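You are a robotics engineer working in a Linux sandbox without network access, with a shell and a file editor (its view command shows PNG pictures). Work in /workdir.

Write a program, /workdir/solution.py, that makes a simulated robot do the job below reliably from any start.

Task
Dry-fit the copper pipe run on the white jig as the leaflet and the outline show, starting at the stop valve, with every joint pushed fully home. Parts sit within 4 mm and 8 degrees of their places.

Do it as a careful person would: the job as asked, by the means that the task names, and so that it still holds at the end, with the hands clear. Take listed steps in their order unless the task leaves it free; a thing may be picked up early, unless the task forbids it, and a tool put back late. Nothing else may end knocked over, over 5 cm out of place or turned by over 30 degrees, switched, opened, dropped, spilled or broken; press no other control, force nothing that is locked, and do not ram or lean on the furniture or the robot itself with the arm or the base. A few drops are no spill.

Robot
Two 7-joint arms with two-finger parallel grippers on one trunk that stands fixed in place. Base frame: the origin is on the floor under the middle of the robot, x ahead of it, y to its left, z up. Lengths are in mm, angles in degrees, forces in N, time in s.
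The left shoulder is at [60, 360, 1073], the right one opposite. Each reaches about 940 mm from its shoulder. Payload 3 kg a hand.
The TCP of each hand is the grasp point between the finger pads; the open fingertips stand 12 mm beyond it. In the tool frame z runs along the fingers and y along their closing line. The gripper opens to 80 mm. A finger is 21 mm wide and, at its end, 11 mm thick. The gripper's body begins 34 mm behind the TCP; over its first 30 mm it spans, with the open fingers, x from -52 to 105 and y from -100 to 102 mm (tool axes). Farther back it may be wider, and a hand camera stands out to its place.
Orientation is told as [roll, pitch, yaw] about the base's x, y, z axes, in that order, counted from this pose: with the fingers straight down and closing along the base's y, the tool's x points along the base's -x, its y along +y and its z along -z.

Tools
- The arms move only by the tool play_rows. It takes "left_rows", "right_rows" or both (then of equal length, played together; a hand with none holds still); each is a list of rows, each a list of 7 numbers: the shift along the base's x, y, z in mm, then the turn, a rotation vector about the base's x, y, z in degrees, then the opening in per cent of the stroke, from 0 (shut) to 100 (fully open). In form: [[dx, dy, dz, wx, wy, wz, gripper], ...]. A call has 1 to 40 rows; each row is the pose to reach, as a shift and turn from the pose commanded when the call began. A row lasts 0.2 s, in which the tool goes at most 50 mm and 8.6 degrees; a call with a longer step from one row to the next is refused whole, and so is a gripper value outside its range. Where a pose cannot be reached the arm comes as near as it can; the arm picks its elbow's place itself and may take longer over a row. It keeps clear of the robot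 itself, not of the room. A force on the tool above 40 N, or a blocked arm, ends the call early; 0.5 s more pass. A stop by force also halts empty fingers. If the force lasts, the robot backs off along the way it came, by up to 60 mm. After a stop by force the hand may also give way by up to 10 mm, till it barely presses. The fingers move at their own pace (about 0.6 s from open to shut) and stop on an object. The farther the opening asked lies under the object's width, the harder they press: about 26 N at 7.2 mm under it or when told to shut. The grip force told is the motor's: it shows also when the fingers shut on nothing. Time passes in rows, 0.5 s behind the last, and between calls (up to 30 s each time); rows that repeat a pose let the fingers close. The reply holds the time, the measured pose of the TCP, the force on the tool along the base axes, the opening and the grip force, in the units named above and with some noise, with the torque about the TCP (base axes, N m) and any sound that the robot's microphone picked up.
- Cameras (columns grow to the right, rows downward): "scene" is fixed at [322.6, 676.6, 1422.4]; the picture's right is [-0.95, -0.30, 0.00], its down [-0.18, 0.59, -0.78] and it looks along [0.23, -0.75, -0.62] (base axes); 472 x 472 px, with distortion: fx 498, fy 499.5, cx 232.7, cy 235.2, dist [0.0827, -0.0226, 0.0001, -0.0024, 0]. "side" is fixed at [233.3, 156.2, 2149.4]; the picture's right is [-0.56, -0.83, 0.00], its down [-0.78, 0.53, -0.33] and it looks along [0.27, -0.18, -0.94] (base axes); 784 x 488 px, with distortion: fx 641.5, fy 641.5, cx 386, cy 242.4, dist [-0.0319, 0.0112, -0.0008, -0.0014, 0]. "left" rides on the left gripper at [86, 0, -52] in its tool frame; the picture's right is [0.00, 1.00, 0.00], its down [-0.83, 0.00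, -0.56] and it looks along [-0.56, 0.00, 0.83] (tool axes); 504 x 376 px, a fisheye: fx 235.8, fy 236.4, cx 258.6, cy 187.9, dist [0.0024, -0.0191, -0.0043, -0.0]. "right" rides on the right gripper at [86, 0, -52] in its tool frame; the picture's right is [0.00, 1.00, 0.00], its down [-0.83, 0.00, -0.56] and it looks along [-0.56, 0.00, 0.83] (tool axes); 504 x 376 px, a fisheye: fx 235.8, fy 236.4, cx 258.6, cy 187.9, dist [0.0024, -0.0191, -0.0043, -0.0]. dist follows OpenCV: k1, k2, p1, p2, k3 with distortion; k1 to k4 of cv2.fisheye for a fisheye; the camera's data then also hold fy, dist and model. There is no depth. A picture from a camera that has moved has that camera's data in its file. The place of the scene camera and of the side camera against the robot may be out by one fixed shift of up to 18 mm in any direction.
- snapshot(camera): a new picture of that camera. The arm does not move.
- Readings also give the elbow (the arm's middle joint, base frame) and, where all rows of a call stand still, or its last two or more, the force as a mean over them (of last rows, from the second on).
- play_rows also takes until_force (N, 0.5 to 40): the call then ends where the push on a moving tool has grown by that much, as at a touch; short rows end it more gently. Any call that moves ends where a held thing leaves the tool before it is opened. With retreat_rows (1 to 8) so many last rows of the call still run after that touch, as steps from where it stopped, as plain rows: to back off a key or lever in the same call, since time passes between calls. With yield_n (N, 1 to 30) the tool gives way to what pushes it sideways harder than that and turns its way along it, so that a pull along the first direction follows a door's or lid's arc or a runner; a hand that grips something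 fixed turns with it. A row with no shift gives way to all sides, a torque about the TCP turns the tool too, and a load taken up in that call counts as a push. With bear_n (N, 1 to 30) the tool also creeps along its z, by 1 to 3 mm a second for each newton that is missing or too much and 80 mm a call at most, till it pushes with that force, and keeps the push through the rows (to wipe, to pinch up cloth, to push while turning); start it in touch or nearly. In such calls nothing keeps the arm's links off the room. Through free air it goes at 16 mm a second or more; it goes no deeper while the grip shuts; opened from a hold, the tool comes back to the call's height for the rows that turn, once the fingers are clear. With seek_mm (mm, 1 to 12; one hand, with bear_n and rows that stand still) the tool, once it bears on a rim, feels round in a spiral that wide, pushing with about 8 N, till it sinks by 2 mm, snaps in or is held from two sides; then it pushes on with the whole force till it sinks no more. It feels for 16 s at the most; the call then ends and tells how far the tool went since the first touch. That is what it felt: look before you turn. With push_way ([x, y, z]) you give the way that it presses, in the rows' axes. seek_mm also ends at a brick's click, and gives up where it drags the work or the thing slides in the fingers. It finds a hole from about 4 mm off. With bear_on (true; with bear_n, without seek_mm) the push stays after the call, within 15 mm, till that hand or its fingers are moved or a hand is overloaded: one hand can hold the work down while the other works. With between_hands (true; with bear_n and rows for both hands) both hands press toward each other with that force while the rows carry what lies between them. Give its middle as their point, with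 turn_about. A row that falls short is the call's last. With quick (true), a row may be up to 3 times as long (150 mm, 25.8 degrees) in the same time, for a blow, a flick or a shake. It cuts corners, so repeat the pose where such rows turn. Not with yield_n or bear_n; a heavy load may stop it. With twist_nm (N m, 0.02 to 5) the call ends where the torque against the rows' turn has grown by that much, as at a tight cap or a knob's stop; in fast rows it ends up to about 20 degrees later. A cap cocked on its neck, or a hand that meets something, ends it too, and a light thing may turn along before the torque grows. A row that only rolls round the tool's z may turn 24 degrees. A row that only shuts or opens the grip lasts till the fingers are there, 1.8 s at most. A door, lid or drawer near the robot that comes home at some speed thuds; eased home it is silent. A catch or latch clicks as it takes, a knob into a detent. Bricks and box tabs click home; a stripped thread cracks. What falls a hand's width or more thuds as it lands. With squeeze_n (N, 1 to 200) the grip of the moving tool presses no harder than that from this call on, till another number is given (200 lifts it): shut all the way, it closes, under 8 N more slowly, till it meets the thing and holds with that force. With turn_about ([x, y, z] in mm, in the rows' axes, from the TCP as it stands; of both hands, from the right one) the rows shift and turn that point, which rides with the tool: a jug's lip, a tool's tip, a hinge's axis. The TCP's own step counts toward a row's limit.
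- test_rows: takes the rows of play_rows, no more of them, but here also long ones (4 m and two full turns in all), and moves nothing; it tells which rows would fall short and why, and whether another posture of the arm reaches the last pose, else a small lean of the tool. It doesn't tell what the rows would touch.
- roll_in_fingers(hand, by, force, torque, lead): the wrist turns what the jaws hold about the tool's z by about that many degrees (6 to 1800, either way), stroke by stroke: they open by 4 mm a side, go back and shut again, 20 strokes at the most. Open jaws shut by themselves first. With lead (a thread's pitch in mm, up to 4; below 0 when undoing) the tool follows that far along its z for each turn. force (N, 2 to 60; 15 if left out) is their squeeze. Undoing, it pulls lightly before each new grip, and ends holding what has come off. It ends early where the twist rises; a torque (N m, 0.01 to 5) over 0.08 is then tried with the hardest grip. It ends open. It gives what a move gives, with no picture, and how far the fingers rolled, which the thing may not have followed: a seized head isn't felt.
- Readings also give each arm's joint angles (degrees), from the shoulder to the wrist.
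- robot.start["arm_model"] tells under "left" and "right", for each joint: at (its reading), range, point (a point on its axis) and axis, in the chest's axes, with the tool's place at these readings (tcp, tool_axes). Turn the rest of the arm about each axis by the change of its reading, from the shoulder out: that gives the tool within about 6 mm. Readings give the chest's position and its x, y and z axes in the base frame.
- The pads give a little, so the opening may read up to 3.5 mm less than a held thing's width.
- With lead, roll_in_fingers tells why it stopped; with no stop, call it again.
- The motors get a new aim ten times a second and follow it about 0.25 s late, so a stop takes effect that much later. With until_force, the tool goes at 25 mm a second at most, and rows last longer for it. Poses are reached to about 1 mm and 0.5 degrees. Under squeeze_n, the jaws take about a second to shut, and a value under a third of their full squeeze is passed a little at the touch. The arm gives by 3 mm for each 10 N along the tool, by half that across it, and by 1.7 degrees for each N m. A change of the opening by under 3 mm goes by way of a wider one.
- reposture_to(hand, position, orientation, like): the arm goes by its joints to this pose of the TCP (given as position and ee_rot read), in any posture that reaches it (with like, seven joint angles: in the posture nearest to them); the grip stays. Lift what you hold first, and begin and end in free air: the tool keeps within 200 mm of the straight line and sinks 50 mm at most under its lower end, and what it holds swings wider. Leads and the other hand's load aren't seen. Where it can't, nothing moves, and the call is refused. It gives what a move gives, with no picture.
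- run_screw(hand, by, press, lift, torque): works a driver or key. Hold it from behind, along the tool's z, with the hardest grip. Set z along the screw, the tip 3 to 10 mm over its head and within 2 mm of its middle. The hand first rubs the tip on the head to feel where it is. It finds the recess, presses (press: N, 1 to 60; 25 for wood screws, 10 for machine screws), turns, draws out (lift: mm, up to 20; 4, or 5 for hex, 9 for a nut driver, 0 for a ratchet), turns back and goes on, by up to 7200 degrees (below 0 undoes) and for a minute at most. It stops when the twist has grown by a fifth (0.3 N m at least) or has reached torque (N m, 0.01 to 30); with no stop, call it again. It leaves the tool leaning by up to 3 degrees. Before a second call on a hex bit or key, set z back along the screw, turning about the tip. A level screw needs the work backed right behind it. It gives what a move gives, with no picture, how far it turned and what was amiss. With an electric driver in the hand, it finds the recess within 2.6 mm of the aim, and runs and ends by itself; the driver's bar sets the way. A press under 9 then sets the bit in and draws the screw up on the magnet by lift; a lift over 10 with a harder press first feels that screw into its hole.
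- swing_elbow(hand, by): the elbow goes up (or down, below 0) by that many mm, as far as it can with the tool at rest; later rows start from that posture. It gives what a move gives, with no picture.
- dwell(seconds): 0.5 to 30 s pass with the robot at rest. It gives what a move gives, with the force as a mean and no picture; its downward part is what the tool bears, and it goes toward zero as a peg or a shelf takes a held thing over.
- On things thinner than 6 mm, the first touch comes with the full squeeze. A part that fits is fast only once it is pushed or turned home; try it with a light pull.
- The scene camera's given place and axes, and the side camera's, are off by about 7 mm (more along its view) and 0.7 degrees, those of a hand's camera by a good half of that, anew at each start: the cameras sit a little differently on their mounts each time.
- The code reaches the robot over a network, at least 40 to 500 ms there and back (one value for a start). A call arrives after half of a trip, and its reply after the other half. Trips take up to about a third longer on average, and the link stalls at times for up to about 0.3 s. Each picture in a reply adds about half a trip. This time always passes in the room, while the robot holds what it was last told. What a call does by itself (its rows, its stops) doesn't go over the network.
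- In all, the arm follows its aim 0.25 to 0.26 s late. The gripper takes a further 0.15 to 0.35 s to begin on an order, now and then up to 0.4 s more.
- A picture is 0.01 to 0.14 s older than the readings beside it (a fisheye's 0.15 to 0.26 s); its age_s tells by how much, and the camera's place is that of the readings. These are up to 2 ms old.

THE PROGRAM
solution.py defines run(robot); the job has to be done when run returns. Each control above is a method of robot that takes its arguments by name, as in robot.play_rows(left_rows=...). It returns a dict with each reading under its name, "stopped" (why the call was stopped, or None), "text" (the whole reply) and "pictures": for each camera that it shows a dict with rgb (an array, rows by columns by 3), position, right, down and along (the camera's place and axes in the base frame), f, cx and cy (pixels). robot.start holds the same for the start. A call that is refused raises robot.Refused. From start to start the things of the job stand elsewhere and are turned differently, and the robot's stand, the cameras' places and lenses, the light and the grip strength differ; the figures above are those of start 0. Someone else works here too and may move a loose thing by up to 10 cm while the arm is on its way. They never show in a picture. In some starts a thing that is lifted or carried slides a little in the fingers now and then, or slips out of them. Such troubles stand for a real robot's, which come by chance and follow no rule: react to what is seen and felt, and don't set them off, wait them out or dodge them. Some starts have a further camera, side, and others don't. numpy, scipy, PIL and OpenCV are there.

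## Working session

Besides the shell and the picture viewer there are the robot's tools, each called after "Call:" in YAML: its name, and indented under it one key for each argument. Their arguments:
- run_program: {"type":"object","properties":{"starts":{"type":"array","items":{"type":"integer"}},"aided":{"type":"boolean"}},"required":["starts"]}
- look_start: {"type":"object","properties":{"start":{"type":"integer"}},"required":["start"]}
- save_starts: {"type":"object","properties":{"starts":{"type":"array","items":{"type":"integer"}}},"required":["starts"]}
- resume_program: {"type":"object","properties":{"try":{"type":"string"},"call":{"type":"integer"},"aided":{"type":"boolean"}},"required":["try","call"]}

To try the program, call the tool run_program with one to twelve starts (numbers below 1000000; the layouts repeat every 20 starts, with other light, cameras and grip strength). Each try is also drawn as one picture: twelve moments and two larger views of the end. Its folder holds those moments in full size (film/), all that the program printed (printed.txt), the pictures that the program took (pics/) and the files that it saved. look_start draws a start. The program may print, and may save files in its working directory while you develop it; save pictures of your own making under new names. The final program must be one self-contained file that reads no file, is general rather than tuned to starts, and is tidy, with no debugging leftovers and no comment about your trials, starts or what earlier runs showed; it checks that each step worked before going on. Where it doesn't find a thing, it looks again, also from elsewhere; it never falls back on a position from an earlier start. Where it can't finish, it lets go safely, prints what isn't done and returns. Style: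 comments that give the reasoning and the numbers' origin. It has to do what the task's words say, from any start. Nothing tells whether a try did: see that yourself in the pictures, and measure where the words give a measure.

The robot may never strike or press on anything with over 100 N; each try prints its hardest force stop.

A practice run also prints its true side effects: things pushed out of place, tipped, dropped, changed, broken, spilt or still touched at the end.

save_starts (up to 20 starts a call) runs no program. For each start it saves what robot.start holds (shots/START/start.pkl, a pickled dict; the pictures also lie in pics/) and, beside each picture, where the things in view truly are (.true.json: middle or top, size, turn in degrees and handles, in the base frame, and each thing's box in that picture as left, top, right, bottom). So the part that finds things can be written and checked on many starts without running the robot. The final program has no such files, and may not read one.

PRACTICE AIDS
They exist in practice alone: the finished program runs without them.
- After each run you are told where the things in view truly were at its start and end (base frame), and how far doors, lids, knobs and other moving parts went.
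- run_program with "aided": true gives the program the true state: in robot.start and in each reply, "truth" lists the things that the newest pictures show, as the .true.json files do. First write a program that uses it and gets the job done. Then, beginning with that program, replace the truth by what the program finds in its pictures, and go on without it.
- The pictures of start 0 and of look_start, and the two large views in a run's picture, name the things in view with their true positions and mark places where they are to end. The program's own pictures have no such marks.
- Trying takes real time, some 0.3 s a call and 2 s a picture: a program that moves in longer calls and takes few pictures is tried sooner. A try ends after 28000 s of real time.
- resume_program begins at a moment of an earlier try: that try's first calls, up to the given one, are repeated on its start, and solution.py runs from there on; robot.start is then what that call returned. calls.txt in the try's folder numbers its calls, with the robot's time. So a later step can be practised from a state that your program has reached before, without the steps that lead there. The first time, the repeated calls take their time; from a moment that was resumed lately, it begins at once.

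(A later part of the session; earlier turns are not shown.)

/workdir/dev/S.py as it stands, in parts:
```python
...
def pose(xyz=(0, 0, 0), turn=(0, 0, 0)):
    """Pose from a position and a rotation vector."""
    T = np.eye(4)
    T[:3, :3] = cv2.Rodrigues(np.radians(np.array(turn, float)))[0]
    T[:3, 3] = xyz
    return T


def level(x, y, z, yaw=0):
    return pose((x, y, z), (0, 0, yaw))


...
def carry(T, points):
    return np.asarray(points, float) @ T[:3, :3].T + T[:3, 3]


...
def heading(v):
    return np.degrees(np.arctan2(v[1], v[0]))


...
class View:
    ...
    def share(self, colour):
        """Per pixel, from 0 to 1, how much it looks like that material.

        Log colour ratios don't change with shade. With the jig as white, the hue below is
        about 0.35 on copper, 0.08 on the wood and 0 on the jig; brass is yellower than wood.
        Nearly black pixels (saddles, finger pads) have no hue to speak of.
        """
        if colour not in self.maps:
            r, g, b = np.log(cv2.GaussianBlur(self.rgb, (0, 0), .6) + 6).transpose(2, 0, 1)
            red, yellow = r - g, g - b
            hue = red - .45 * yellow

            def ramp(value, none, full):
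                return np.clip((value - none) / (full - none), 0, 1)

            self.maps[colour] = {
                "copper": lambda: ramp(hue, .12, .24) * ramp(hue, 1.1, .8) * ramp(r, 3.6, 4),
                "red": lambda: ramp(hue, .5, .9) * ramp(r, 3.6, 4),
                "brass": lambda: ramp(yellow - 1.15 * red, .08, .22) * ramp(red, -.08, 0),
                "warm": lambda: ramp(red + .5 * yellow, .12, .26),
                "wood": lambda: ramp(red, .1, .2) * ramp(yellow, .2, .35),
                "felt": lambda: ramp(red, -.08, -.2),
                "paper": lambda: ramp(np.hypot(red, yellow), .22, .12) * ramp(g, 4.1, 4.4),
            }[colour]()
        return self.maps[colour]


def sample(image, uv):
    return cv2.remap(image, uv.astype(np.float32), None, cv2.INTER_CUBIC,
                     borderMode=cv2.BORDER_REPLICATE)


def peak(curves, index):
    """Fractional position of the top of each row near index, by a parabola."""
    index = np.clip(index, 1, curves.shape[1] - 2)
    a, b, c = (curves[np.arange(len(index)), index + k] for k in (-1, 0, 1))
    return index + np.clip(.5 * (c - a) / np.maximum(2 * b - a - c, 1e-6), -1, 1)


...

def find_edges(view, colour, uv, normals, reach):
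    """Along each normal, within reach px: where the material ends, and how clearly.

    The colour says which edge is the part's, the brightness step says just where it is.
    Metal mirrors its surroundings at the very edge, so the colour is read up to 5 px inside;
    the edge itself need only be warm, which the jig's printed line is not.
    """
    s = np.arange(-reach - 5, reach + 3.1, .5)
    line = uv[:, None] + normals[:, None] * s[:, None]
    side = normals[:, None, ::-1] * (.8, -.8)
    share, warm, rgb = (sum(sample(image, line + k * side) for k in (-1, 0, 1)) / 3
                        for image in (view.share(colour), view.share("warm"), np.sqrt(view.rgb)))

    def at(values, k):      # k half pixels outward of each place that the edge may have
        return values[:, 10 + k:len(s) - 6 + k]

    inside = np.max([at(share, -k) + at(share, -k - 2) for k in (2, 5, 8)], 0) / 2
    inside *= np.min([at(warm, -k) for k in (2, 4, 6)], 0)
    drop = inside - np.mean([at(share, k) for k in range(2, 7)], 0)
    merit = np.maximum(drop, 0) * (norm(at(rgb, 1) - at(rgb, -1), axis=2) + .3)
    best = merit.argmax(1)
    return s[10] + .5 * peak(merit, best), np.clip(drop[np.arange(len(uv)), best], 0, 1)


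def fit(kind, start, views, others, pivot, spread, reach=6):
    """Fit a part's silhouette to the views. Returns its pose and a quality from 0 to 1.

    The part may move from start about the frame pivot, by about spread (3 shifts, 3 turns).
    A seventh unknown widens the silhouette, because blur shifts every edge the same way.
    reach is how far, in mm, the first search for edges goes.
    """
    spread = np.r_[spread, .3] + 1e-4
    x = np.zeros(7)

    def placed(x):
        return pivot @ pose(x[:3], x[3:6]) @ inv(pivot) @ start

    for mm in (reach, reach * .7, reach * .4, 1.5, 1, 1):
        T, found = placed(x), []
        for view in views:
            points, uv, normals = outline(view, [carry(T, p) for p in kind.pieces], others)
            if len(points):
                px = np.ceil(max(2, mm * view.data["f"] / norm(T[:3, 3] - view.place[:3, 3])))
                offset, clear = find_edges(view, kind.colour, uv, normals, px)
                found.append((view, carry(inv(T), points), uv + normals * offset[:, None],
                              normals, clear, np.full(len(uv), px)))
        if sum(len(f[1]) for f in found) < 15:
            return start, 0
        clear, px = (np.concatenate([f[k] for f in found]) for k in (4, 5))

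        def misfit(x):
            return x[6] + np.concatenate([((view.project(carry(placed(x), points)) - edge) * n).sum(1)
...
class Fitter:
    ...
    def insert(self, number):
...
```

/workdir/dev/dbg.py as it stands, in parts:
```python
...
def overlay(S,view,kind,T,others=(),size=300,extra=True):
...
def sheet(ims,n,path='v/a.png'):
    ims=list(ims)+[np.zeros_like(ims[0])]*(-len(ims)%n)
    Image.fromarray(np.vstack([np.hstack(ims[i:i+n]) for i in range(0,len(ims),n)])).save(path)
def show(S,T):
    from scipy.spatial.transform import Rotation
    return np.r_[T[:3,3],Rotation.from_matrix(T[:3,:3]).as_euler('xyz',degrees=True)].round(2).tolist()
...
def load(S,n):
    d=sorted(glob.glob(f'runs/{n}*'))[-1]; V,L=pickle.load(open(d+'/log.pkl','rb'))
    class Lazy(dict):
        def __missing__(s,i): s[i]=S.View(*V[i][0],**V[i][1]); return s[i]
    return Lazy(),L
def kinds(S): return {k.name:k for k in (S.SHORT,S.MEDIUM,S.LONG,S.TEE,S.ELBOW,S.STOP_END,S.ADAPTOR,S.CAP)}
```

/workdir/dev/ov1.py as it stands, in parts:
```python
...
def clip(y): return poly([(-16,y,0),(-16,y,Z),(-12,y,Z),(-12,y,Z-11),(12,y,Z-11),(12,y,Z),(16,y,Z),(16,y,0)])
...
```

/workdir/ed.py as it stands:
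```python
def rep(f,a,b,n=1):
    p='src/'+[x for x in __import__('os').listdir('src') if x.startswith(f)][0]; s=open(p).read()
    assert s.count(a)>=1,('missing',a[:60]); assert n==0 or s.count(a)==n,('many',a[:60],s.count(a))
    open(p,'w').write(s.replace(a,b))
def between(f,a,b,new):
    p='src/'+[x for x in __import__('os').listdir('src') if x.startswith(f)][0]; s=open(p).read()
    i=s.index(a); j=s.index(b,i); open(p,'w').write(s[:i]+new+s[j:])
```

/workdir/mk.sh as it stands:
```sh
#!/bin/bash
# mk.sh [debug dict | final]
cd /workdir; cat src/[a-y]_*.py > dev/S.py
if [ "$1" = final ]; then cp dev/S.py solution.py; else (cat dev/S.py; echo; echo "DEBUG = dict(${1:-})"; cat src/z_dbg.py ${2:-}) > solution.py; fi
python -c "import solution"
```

View /workdir/v/a.png

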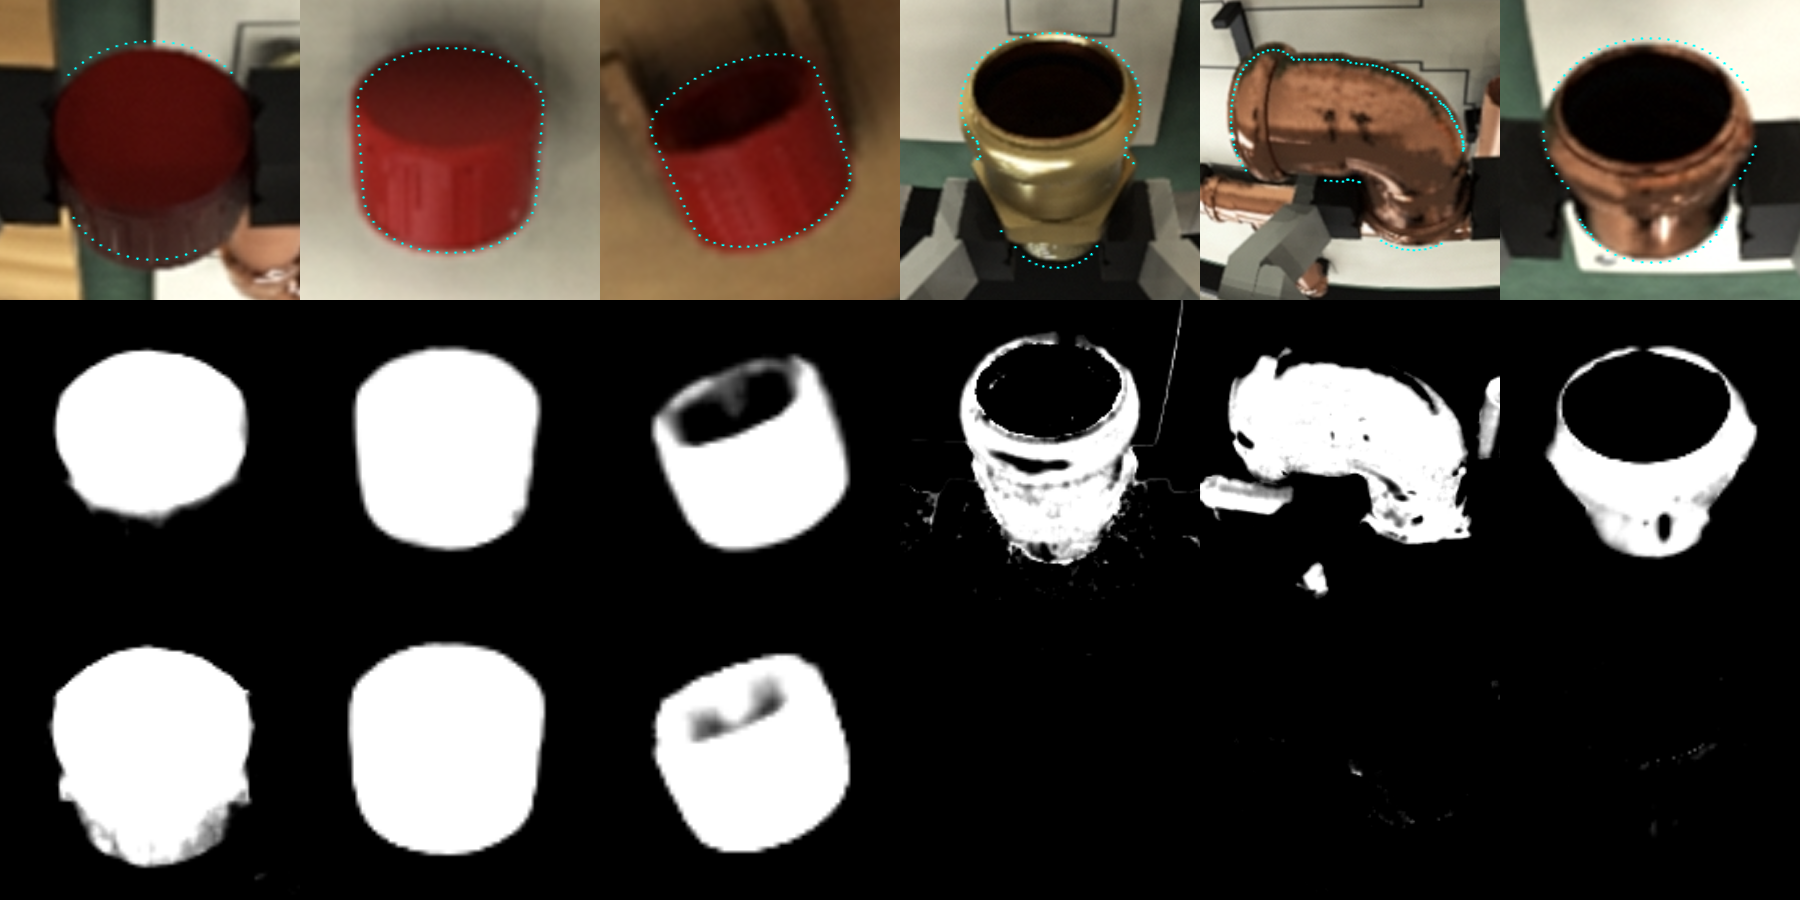

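```bash
cd /workdir && cat > /tmp/e.py <<'EOF'
from ed import *
rep('c','''"red": lambda: ramp(hue, .5, .9) * ramp(r, 3.6, 4),''','''"red": lambda: (ramp(red - 1.5 * yellow, .1, .3) * ramp(red, .2, .3)
                                * ramp(r, 3.2, 3.6)),''')
rep('c','''"brass": lambda: ramp(yellow - 1.15 * red, .08, .22) * ramp(red, -.08, 0),''','''"brass": lambda: (ramp(yellow - 1.15 * red, .08, .22) * ramp(red, -.08, 0)
                                  * ramp(r, 3.3, 3.8)),''')
between('c','def find_edges','def fit(','''def find_edges(view, colour, uv, normals, reach, scale):
    """Along each normal, within reach px: where the material ends, and how clearly.

    The colour says which edge is the part's, the brightness step says just where it is.
    Metal mirrors its surroundings near the edge, so the colour is read up to 3 mm inside
    (scale is in px per mm). A warm edge is preferred: the jig's printed line is not.
    """
    deep = int(np.clip(6 * scale, 8, 24))
    s = np.arange(-2 * reach - deep - 2, 2 * reach + 7) / 2
    line = uv[:, None] + normals[:, None] * s[:, None]
    side = normals[:, None, ::-1] * (.8, -.8)
    share, warm, rgb = (sum(sample(image, line + k * side) for k in (-1, 0, 1)) / 3
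                        for image in (view.share(colour), view.share("warm"), np.sqrt(view.rgb)))

    def at(values, k):      # k half pixels outward of each place that the edge may have
        return values[..., deep + 2 + k:len(s) - 6 + k] if values.ndim < 3 else values[:, deep + 2 + k:len(s) - 6 + k]

    inside = np.max([at(share, -k) + at(share, -k - 2) for k in range(2, deep + 1, 3)], 0) / 2
    inside *= WARM + (1 - WARM) * np.min([at(warm, -k) for k in (2, 4, 6)], 0)
    drop = inside - np.mean([at(share, k) for k in range(2, 7)], 0)
    merit = np.maximum(drop, 0) * (norm(at(rgb, 1) - at(rgb, -1), axis=2) + .3)
    best = merit.argmax(1)
    return s[deep + 2] + .5 * peak(merit, best), np.clip(drop[np.arange(len(uv)), best], 0, 1)

WARM = .35
BLUR = .3
''')
rep('c','''        return values[..., deep + 2 + k:len(s) - 6 + k] if values.ndim < 3 else values[:, deep + 2 + k:len(s) - 6 + k]''','''        return values[:, deep + 2 + k:len(s) - 6 + k]''')
rep('c','''                px = np.ceil(max(2, mm * view.data["f"] / norm(T[:3, 3] - view.place[:3, 3])))
                offset, clear = find_edges(view, kind.colour, uv, normals, px)''','''                scale = view.data["f"] / norm(T[:3, 3] - view.place[:3, 3])
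                px = np.ceil(max(2, mm * scale))
                offset, clear = find_edges(view, kind.colour, uv, normals, px, scale)''')
rep('c','spread = np.r_[spread, .3] + 1e-4','spread = np.r_[spread, BLUR] + 1e-4')
EOF
python /tmp/e.py; ./mk.sh; cat > dev/h3.py <<'EOF'
import sys;sys.path.insert(0,'dev')
import S; from dbg import *
V,L=load(S,'014_start4'); K=kinds(S)
ids=[7,17,27,37,47,57,67,149,159,169,178,187,197,225,240,250,270,297]
for S.WARM,S.BLUR in eval(sys.argv[1]):
  print('warm',S.WARM,'blur',S.BLUR)
  for i in ids:
    e=L[i]; k=K[e['kind']]; v=V[e['views'][0]]; tool=e['pivot']; T0=e['start']
    tight=(.7,.4,.4,0 if k.is_round else .5,.5,.5); loose=(5,.4,4,0 if k.is_round else 4,6,.5 if k.is_pipe else 3)
    T,q=S.fit(k,T0,[v],e['others'],tool,tight,2)
    rel=lambda T: np.round(show(S,S.inv(tool)@T@S.inv(T0)@tool),1).tolist()
    T2,q2=max((S.fit(k,tool@S.pose(turn=(0,s,0))@S.inv(tool)@T0,[v],e['others'],tool,loose,6) for s in (0,-9,9)),key=lambda f:f[1])
    print(i,k.name[:8].ljust(8),'%.2f'%q,rel(T),'| %.2f'%q2,rel(T2))
EOF
python dev/h3.py "[(.35,.3),(.5,.7)]"
```

```text
warm 0.35 blur 0.3
7 medium p 0.99 [-1.3, -0.2, -0.4, 0.0, 0.1, 0.6] | 0.98 [-2.8, -0.2, 0.6, 0.0, -0.2, 0.6]
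17 tee      0.80 [1.0, 0.4, 0.1, -0.0, -0.3, 0.1] | 0.80 [1.0, 0.4, 0.0, 0.1, -0.4, 0.3]
27 medium p 1.00 [-0.4, -0.3, -0.0, -0.0, -0.0, 0.4] | 1.00 [-2.0, -0.3, 1.2, -0.0, -0.5, 0.4]
37 tee      0.73 [0.6, 0.4, -0.2, 0.1, 0.4, -0.1] | 0.73 [0.7, 0.5, -0.1, 0.1, 0.6, -0.1]
47 short pi 1.00 [-0.6, -0.1, -0.1, -0.0, -0.0, 0.3] | 1.00 [-1.9, -0.2, 1.1, -0.0, -0.6, 0.3]
57 elbow    0.78 [0.4, -0.0, -0.3, -0.3, -0.1, -0.1] | 0.83 [0.6, 0.1, -0.6, -1.5, 0.2, -0.6]
67 long pip 0.76 [0.1, 0.7, 0.0, -0.0, -0.1, 0.1] | 0.76 [0.1, 0.6, 0.0, 0.0, -0.2, 0.1]
149 stop end 0.73 [-0.2, 0.5, -0.1, -0.0, 0.0, -0.0] | 0.73 [-0.2, 0.5, -0.2, -0.0, -0.4, -0.2]
159 short pi 0.97 [0.5, 0.6, 0.3, -0.0, -0.1, 0.3] | 0.96 [0.4, 0.6, 0.5, -0.0, -0.2, 0.3]
169 elbow    0.75 [1.6, 0.3, 0.2, 0.1, 0.4, -0.3] | 0.76 [1.7, 0.4, 0.8, -1.0, 2.3, -0.9]
178 elbow    0.63 [0.1, 0.2, -0.4, -0.2, 0.3, 0.0] | 0.70 [0.4, 0.3, -0.9, -3.6, 2.2, -0.4]
187 elbow    0.81 [-0.2, -0.0, 0.1, -0.2, 0.6, 0.3] | 0.86 [-0.6, 0.1, 0.9, 0.9, 2.7, 0.2]
197 long pip 0.98 [-0.2, -0.1, 0.1, -0.0, 0.2, -0.2] | 0.98 [-0.9, -0.1, 0.4, -0.0, 0.4, -0.2]
225 stop end 0.94 [-1.1, -0.3, 0.5, 0.0, 0.0, 0.1] | 0.98 [-3.1, -0.4, 2.0, 0.0, 1.1, 0.1]
240 short pi 0.96 [1.0, 0.1, -0.0, 0.0, -0.0, -0.2] | 0.96 [1.1, 0.1, -0.2, 0.0, -0.0, -0.2]
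250 short pi 0.95 [0.4, 0.2, 0.3, -0.0, -0.3, 0.4] | 0.96 [0.3, 0.2, 0.4, -0.0, -0.5, 0.4]
270 adaptor  0.43 [-0.5, -0.0, -0.3, 0.0, 0.7, 0.0] | 0.66 [-0.8, 0.1, 2.1, -0.0, 5.3, -0.1]
297 thread c 0.97 [-0.9, 0.0, -0.7, -0.0, -0.2, 0.0] | 0.97 [-0.0, 0.1, -1.3, 0.0, -0.7, -0.1]
warm 0.5 blur 0.7
7 medium p 0.98 [-1.2, -0.2, -0.5, -0.0, -0.0, 0.6] | 0.98 [-2.2, -0.2, 0.2, 0.0, -0.1, 0.6]
17 tee      0.82 [0.9, 0.4, 0.2, -0.0, -0.3, 0.1] | 0.81 [1.0, 0.4, 0.1, 0.1, -0.4, 0.2]
27 medium p 1.00 [-0.2, -0.3, -0.1, -0.0, -0.1, 0.4] | 1.00 [-0.7, -0.3, 0.2, -0.0, -0.3, 0.3]
37 tee      0.73 [0.6, 0.4, -0.1, 0.1, 0.4, -0.1] | 0.73 [0.6, 0.5, -0.0, 0.1, 0.7, -0.1]
47 short pi 1.00 [-0.4, -0.1, -0.2, -0.0, -0.2, 0.3] | 1.00 [-1.1, -0.2, 0.4, -0.0, -0.4, 0.3]
57 elbow    0.78 [0.2, -0.1, -0.2, -0.3, -0.2, -0.2] | 0.81 [0.3, 0.1, -0.3, -1.6, 0.1, -0.9]
67 long pip 0.77 [0.1, 0.7, 0.1, -0.0, -0.2, 0.1] | 0.76 [0.1, 0.7, 0.1, -0.0, -0.1, 0.1]
149 stop end 0.73 [-0.3, 0.5, -0.1, -0.0, 0.0, -0.0] | 0.75 [-0.2, 0.5, -0.2, -0.0, -0.4, -0.2]
159 short pi 0.97 [0.4, 0.6, 0.4, -0.0, -0.2, 0.3] | 0.97 [0.2, 0.6, 0.9, -0.0, -0.3, 0.3]
169 elbow    0.76 [1.5, 0.3, 0.2, 0.1, 0.3, -0.3] | 0.77 [2.0, 0.4, 0.3, -0.5, 1.6, -0.6]
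178 elbow    0.64 [-0.0, 0.1, -0.4, -0.3, 0.3, 0.0] | 0.71 [-0.0, 0.3, 3.1, -4.8, 10.3, -1.1]
187 elbow    0.81 [-0.2, -0.1, 0.1, -0.2, 0.6, 0.3] | 0.86 [-0.9, 0.1, 1.2, 1.6, 2.9, 0.4]
197 long pip 0.99 [-0.1, -0.1, -0.0, -0.0, 0.2, -0.2] | 0.99 [-0.2, -0.1, 0.0, 0.0, 0.2, -0.2]
225 stop end 0.94 [-0.5, -0.4, 0.1, -0.0, 0.0, -0.1] | 0.98 [-2.8, -0.4, 1.7, 0.0, 0.2, 0.2]
240 short pi 0.96 [1.0, 0.1, -0.0, 0.0, -0.0, -0.2] | 0.96 [1.1, 0.1, -0.2, -0.0, -0.0, -0.2]
250 short pi 0.96 [0.5, 0.2, 0.1, -0.0, -0.2, 0.4] | 0.96 [0.4, 0.2, 0.2, -0.0, -0.4, 0.4]
270 adaptor  0.51 [-0.8, -0.1, -0.3, 0.0, 0.6, 0.0] | 0.67 [-0.9, 0.1, 2.3, -0.0, 5.5, -0.2]
297 thread c 0.97 [-1.1, 0.0, -0.7, -0.0, -0.2, 0.0] | 0.97 [-0.1, 0.1, -1.2, -0.0, -0.8, 0.1]
```

```bash
cd /workdir && sed -i 's/^WARM = .35/WARM = .5/; s/^BLUR = .3/BLUR = .5/' src/c_see.py && ./mk.sh && cat > dev/h2.py <<'EOF'
import sys;sys.path.insert(0,'dev')
import S; from dbg import *
V,L=load(S,'014_start4'); K=kinds(S); ims=[]
for i,key,j in [(270,'start',0),(267,'T',0),(266,'T',0),(265,'T',0),(265,'T',1),(271,'T',0)]:
    e=L[i]; k=K[e['kind']]; v=V[e['views'][j]]
    ims.append(overlay(S,v,k,e[key],e['others'],size=560,extra=False))
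sheet(ims,3)
EOF
python dev/h2.py
```

```text
(no output)
```

View /workdir/v/a.png

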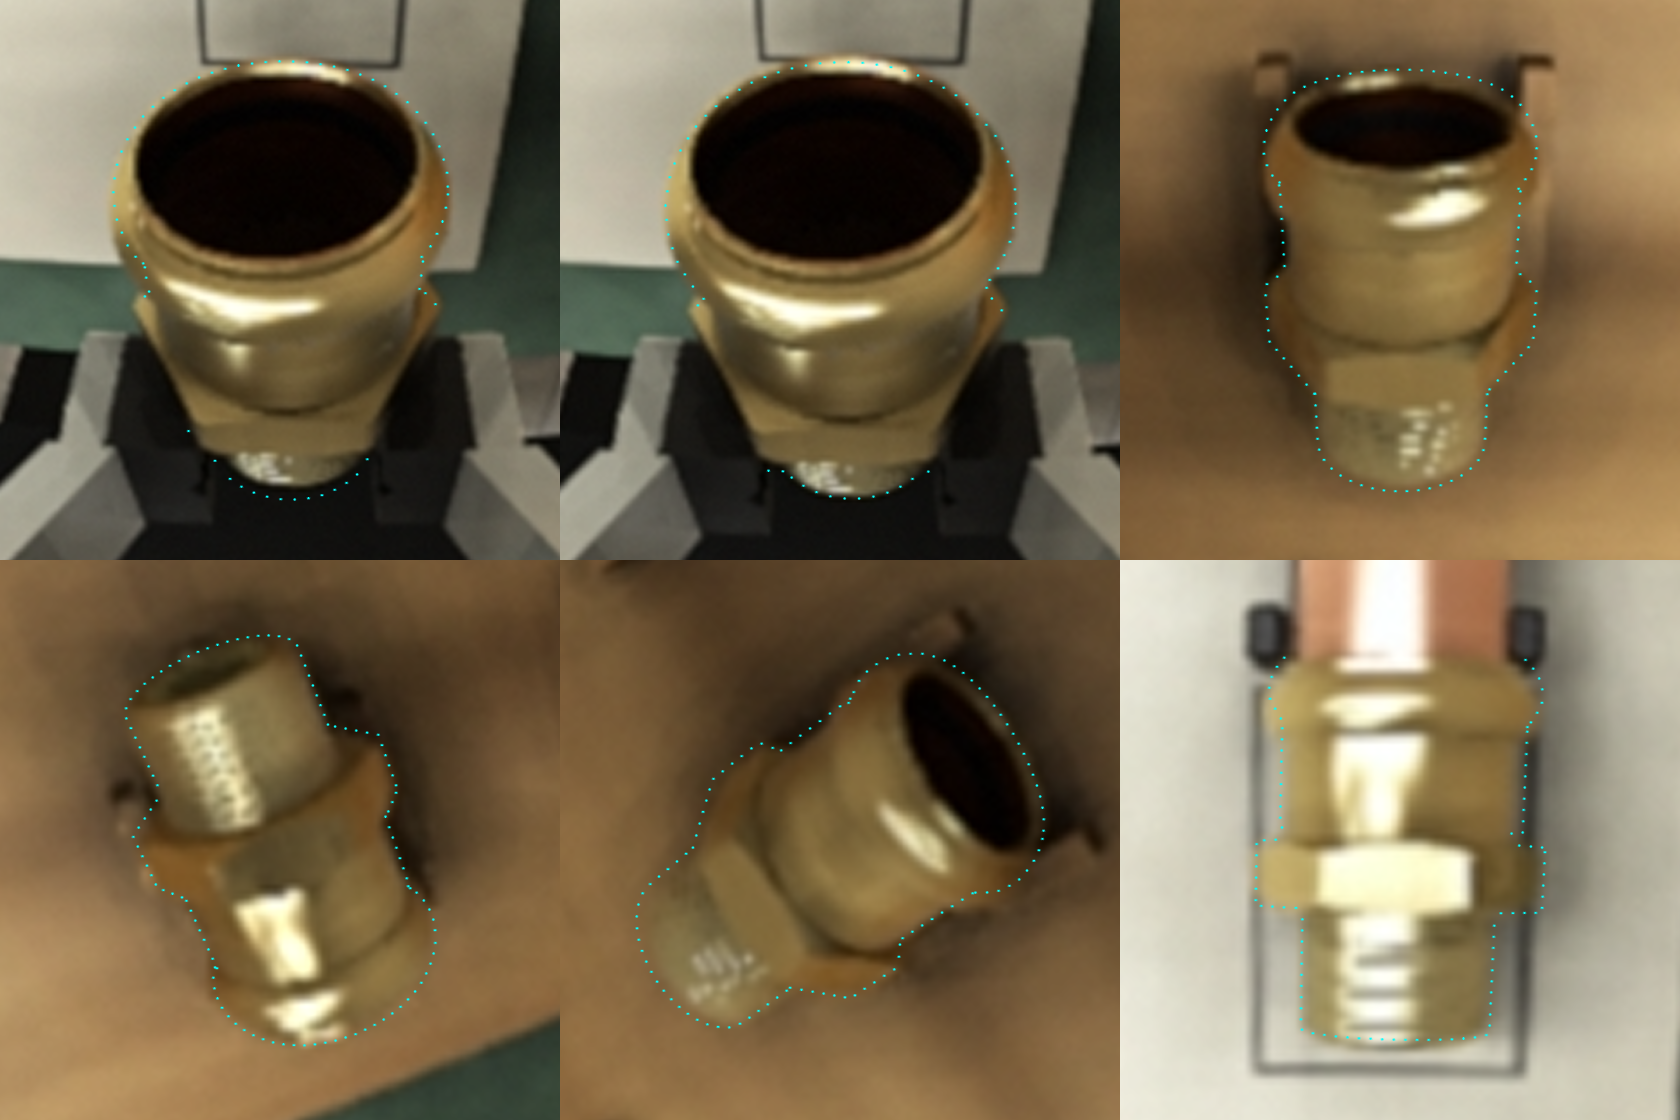

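```bash
cd /workdir && python - <<'EOF'
import json,glob
f=sorted(glob.glob('shots/4/pics/*true.json')); print(f)
for x in f[:4]:
    d=json.load(open(x)); d=d if isinstance(d,list) else d.get('things',d)
    if len(d)>10:
        for t in d: print(str(t)[:230])
        break
EOF
cat > dev/h4.py <<'EOF'
import sys;sys.path.insert(0,'dev')
import S; from dbg import *
V,L=load(S,'014_start4'); K=kinds(S)
for i in [79,92,105,118,131,144,211,220,265,282,292,173,182,52,164,12,32]:
    e=L[i]; k=K[e['kind']]; vs=[V[j] for j in e['views']]
    T0=S.level(*e['T'][:3,3],S.heading(e['T'][:3,0])); out=[]
    for tip in (6,15):
        T,q=S.fit(k,T0,vs,e['others'],T0,(10,10,3,0 if k.is_round else tip,tip,20),4); out+=[np.round(show(S,T),1).tolist(),round(float(q),2)]
    print(i,k.name,*out)
EOF
python dev/h4.py
```

```text
['shots/4/pics/000_left.true.json', 'shots/4/pics/000_right.true.json', 'shots/4/pics/000_scene.true.json', 'shots/4/pics/000_side.true.json']
{'name': 'medium copper pipe', 'centre': [602.0, -353.0, 765.0], 'size': [22.0, 22.0, 96.0], 'yaw': -93.0, 'tilt': 90, 'foot_top_z': [754.0, 776.0], 'box': [102, 158, 127, 209]}
{'name': 'beaded copper tee', 'centre': [497.0, -231.0, 769.0], 'size': [66.0, 48.0, 29.0], 'yaw': -93.0, 'tilt': 0, 'foot_top_z': [754.0, 783.0], 'box': [136, 108, 186, 147]}
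{'name': 'medium copper pipe', 'centre': [609.0, -203.0, 765.0], 'size': [22.0, 22.0, 96.0], 'yaw': -93.0, 'tilt': 90, 'foot_top_z': [754.0, 776.0], 'box': [180, 160, 200, 215]}
{'name': 'beaded copper tee', 'centre': [414.0, -227.0, 769.0], 'size': [66.0, 48.0, 29.0], 'yaw': -93.0, 'tilt': 0, 'foot_top_z': [754.0, 783.0], 'box': [126, 48, 184, 93]}
{'name': 'short copper pipe', 'centre': [596.0, -503.0, 765.0], 'size': [22.0, 22.0, 76.0], 'yaw': -93.0, 'tilt': 90, 'foot_top_z': [754.0, 776.0], 'box': [53, 163, 74, 200]}
{'name': 'beaded copper elbow', 'centre': [492.0, -330.0, 769.0], 'size': [48.0, 48.0, 29.0], 'yaw': -93.0, 'tilt': 0, 'foot_top_z': [754.0, 783.0], 'box': [89, 111, 126, 148]}
{'name': 'long copper pipe', 'centre': [598.0, -453.0, 765.0], 'size': [22.0, 22.0, 116.0], 'yaw': -93.0, 'tilt': 90, 'foot_top_z': [754.0, 776.0], 'box': [64, 154, 92, 210]}
{'name': 'copper stop end', 'centre': [487.0, -414.0, 769.0], 'size': [29.0, 29.0, 25.0], 'yaw': -93.0, 'tilt': 93, 'foot_top_z': [754.0, 784.0], 'box': [63, 122, 81, 142]}
{'name': 'short copper pipe', 'centre': [607.0, -253.0, 765.0], 'size': [22.0, 22.0, 76.0], 'yaw': -93.0, 'tilt': 90, 'foot_top_z': [754.0, 776.0], 'box': [152, 165, 173, 210]}
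{'name': 'beaded copper elbow', 'centre': [409.0, -326.0, 769.0], 'size': [48.0, 48.0, 29.0], 'yaw': -93.0, 'tilt': 0, 'foot_top_z': [754.0, 783.0], 'box': [77, 57, 122, 101]}
{'name': 'long copper pipe', 'centre': [604.0, -303.0, 765.0], 'size': [22.0, 22.0, 116.0], 'yaw': -93.0, 'tilt': 90, 'foot_top_z': [754.0, 776.0], 'box': [124, 153, 151, 215]}
{'name': 'copper stop end', 'centre': [484.0, -480.0, 769.0], 'size': [29.0, 29.0, 25.0], 'yaw': -93.0, 'tilt': 93, 'foot_top_z': [754.0, 784.0], 'box': [43, 125, 59, 144]}
{'name': 'short copper pipe', 'centre': [600.0, -403.0, 765.0], 'size': [22.0, 22.0, 76.0], 'yaw': -93.0, 'tilt': 90, 'foot_top_z': [754.0, 776.0], 'box': [85, 164, 106, 204]}
{'name': 'brass tap adaptor', 'centre': [413.0, -411.0, 768.0], 'size': [31.0, 29.0, 43.0], 'yaw': -93.0, 'tilt': 87, 'foot_top_z': [752.0, 784.0], 'box': [51, 73, 79, 109]}
{'name': 'thread cap', 'centre': [404.0, -477.0, 767.0], 'size': [26.0, 26.0, 18.0], 'yaw': -93.0, 'tilt': 89, 'foot_top_z': [754.0, 780.0], 'box': [35, 85, 54, 104]}
{'name': 'copper kit board', 'centre': [514.0, -349.0, 750.0], 'size': [340.0, 305.0, 20.0], 'yaw': -93.0, 'tilt': 0, 'foot_top_z': [740.0, 760.0], 'box': [19, 19, 216, 214]}
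79 stop end [487.4, -413.8, 768.8, 0.0, 3.0, 176.7] 0.79 [487.4, -413.8, 768.8, 0.0, 2.9, 176.7] 0.79
92 stop end [487.2, -412.4, 768.4, 0.0, 3.7, 175.9] 0.84 [487.2, -412.4, 768.4, 0.0, 3.5, 175.8] 0.85
105 stop end [487.0, -412.1, 768.4, -0.0, 3.2, 176.6] 0.85 [487.0, -412.1, 768.4, -0.0, 3.3, 176.6] 0.86
118 stop end [487.0, -412.9, 768.6, -0.0, 1.7, 178.7] 0.83 [487.1, -412.9, 768.6, -0.0, 2.1, 178.6] 0.84
131 stop end [487.0, -412.4, 768.3, -0.0, 3.3, -179.6] 0.75 [487.0, -412.4, 768.3, -0.0, 3.4, -179.7] 0.77
144 stop end [486.8, -412.0, 768.4, 0.0, 3.5, 178.9] 0.79 [486.8, -412.0, 768.3, 0.0, 3.5, 178.8] 0.82
211 stop end [484.4, -480.1, 768.3, 0.0, 5.5, 178.0] 0.8 [484.4, -480.0, 768.2, 0.1, 6.3, 179.1] 0.79
220 stop end [427.4, -1.8, 765.1, -0.0, 0.5, 139.9] 0.43 [427.6, -1.7, 765.1, -0.0, 1.3, 138.3] 0.42
265 adaptor [413.4, -411.0, 767.0, -0.0, -0.4, 177.1] 0.79 [413.4, -411.0, 766.9, -0.0, -0.4, 177.1] 0.8
282 thread cap [403.9, -476.4, 767.0, -0.0, -0.4, -3.0] 0.95 [403.9, -476.4, 767.0, -0.0, -0.4, -2.9] 0.95
292 thread cap [422.7, -1.5, 765.5, -0.0, 1.1, -178.8] 1.0 [422.7, -1.5, 765.5, -0.0, 1.1, -178.8] 1.0
173 elbow [421.2, -4.1, 762.8, 7.5, -8.7, -4.3] 0.84 [421.2, -4.0, 762.6, 7.9, -9.5, -4.4] 0.85
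182 elbow [418.2, -3.7, 760.9, 14.3, -16.3, -7.1] 0.81 [418.3, -3.7, 760.7, 15.2, -17.2, -7.0] 0.81
52 elbow [400.7, -316.2, 768.1, -0.5, 0.3, -92.1] 0.82 [400.7, -316.2, 768.1, -0.6, 0.4, -92.1] 0.83
164 elbow [483.9, -319.5, 768.5, 0.2, 0.6, -92.3] 0.9 [483.9, -319.5, 768.5, 0.2, 0.6, -92.2] 0.91
12 tee [405.1, -226.5, 768.0, 0.2, -1.3, -92.6] 0.87 [405.1, -226.5, 768.0, 0.2, -1.3, -92.6] 0.87
32 tee [488.1, -230.1, 768.2, 0.5, -0.1, -92.4] 0.84 [488.1, -230.1, 768.1, 0.5, -0.2, -92.4] 0.84
```

```bash
cd /workdir && cat > dev/h3.py <<'EOF'
import sys;sys.path.insert(0,'dev')
import S; from dbg import *
V,L=load(S,'014_start4'); K=kinds(S)
ids=[7,17,47,57,67,149,159,169,178,197,225,240,270,297]
slips=[(0,0,0),(0,1.5,0),(0,3,0),(0,6,0),(3,0,0),(-3,0,0),(0,0,3),(0,0,-6),(2,4,12),(0,10,0)]
print(slips)
for i in ids:
    e=L[i]; k=K[e['kind']]; v=V[e['views'][0]]; tool=e['pivot']; T0=e['start']
    tight=(.7,.4,.4,0 if k.is_round else .5,.5,.5); loose=(4,.4,4,0 if k.is_round else 3,6,.5 if k.is_pipe else 3)
    Tt,_=S.fit(k,T0,[v],e['others'],tool,tight,2); out=[]
    for x,z,p in slips:
        T1=tool@S.inv(S.pose((x,0,z),(0,p,0)))@S.inv(tool)@T0
        T,q=S.fit(k,T1,[v],e['others'],tool,tight,2)
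        T2,q2=max((S.fit(k,tool@S.pose((0,0,d),(0,s,0))@S.inv(tool)@T1,[v],e['others'],tool,loose,6) for s,d in ((0,0),(-9,0),(9,0),(0,7))),key=lambda f:f[1])
        err=lambda T:S.norm(S.carry(T,(k.nose,0,0))-S.carry(Tt,(k.nose,0,0)))
        out.append('%2d/%2d %.1f/%.1f'%(min(99,q*100),min(99,q2*100),err(T),min(9.9,err(T2))))
    print(k.name[:6].ljust(6),' | '.join(out))
EOF
python dev/h3.py
```

```text
[(0, 0, 0), (0, 1.5, 0), (0, 3, 0), (0, 6, 0), (3, 0, 0), (-3, 0, 0), (0, 0, 3), (0, 0, -6), (2, 4, 12), (0, 10, 0)]
medium 98/98 0.0/2.1 | 97/98 1.2/1.9 | 98/98 2.4/1.6 | 70/98 3.4/1.0 | 97/98 1.3/1.3 | 96/98 1.4/1.5 | 95/98 3.3/1.2 | 63/98 7.3/0.9 |  0/98 22.1/1.2 |  1/98 9.3/1.4
tee    82/80 0.0/0.2 | 79/80 0.4/0.2 | 73/80 0.8/0.2 | 31/80 5.9/0.2 | 81/80 0.4/0.1 | 80/80 0.3/0.2 | 81/80 0.2/0.2 | 65/81 0.6/0.1 | 68/79 0.8/0.2 | 26/80 8.5/0.2
short  99/99 0.0/1.0 | 99/99 1.2/0.6 | 99/99 2.4/0.4 | 66/99 4.1/0.3 | 99/99 1.3/1.6 | 99/99 1.2/0.3 | 99/99 2.1/1.1 | 76/99 5.9/0.7 |  3/99 18.1/1.1 |  3/99 9.6/1.2
elbow  78/82 0.0/0.5 | 75/79 0.9/0.7 | 76/80 1.8/0.2 | 62/79 3.7/0.7 | 79/81 0.7/0.7 | 79/81 0.7/0.6 | 77/81 0.9/0.7 | 64/81 1.6/0.7 | 52/78 1.6/0.5 | 13/80 9.1/0.1
long p 76/75 0.0/0.0 | 75/74 1.1/0.1 | 77/76 2.8/0.0 | 75/76 5.6/0.0 | 55/76 2.7/0.1 | 72/74 0.1/0.1 | 64/75 1.2/0.1 | 52/76 3.3/0.1 | 26/76 10.8/0.0 | 60/76 9.5/0.1
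stop e 73/73 0.0/0.1 | 80/73 1.3/0.1 | 84/73 2.5/0.1 | 98/73 5.0/0.2 | 73/73 1.2/0.3 | 78/75 1.2/0.2 | 74/73 1.0/0.2 | 59/74 1.8/0.8 | 48/73 1.8/0.1 |  2/75 9.8/0.4
short  97/97 0.0/0.6 | 89/97 0.9/0.6 | 84/97 1.7/0.6 | 79/97 3.2/0.4 | 97/97 0.4/0.6 | 96/97 0.4/0.5 | 83/97 1.9/0.6 | 67/97 5.1/0.6 | 24/97 8.4/0.6 | 31/97 10.4/0.4
elbow  75/78 0.0/0.2 | 69/78 0.9/0.3 | 66/78 1.7/0.4 | 23/76 5.0/0.5 | 63/75 0.8/0.2 | 71/76 0.8/0.4 | 60/79 0.9/0.2 | 67/76 1.7/0.2 | 51/77 1.9/0.3 | 16/76 8.2/0.6
elbow  65/72 0.0/0.6 | 68/71 0.9/0.7 | 68/70 1.9/0.6 | 52/71 3.9/0.9 | 58/72 1.0/0.6 | 66/70 0.7/0.7 | 55/73 1.1/0.6 | 63/73 1.8/1.0 | 46/73 1.9/0.6 | 29/71 8.7/0.9
long p 98/98 0.0/0.8 | 98/98 1.2/0.2 | 91/98 2.3/0.1 | 94/98 4.9/0.1 | 97/98 2.1/1.3 | 97/98 2.0/0.1 | 91/98 0.9/0.7 | 80/98 3.0/0.5 | 55/98 7.1/0.7 | 93/99 8.2/0.2
stop e 95/98 0.0/2.4 | 94/98 1.3/2.7 | 98/98 2.6/2.8 | 41/98 5.5/2.9 | 96/98 1.2/2.6 | 92/98 1.3/2.9 | 95/98 0.9/5.1 | 87/98 2.0/2.0 | 57/98 1.0/2.7 |  6/98 10.3/2.5
short  95/96 0.0/0.2 | 95/96 0.8/0.2 | 88/96 1.9/0.2 | 86/96 4.7/0.3 | 70/95 2.7/0.2 | 95/95 0.3/0.2 | 93/96 0.4/0.2 | 68/95 1.6/0.2 | 30/95 7.5/0.2 | 29/95 10.1/0.2
adapto 49/67 0.0/0.9 | 48/67 1.0/1.0 | 54/67 1.9/1.1 | 26/67 4.1/1.1 | 47/68 1.0/0.8 | 37/67 1.0/1.1 | 32/67 2.2/0.9 | 70/67 2.7/0.9 | 21/67 4.9/0.9 |  5/73 8.6/1.6
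thread 97/99 0.0/0.7 | 97/97 1.3/1.3 | 97/97 2.6/1.4 | 55/97 5.6/1.6 | 97/99 1.5/0.4 | 97/99 1.5/2.5 | 99/99 0.4/1.2 | 97/99 0.8/1.2 |  0/99 5.8/1.5 |  0/97 9.3/1.9
```

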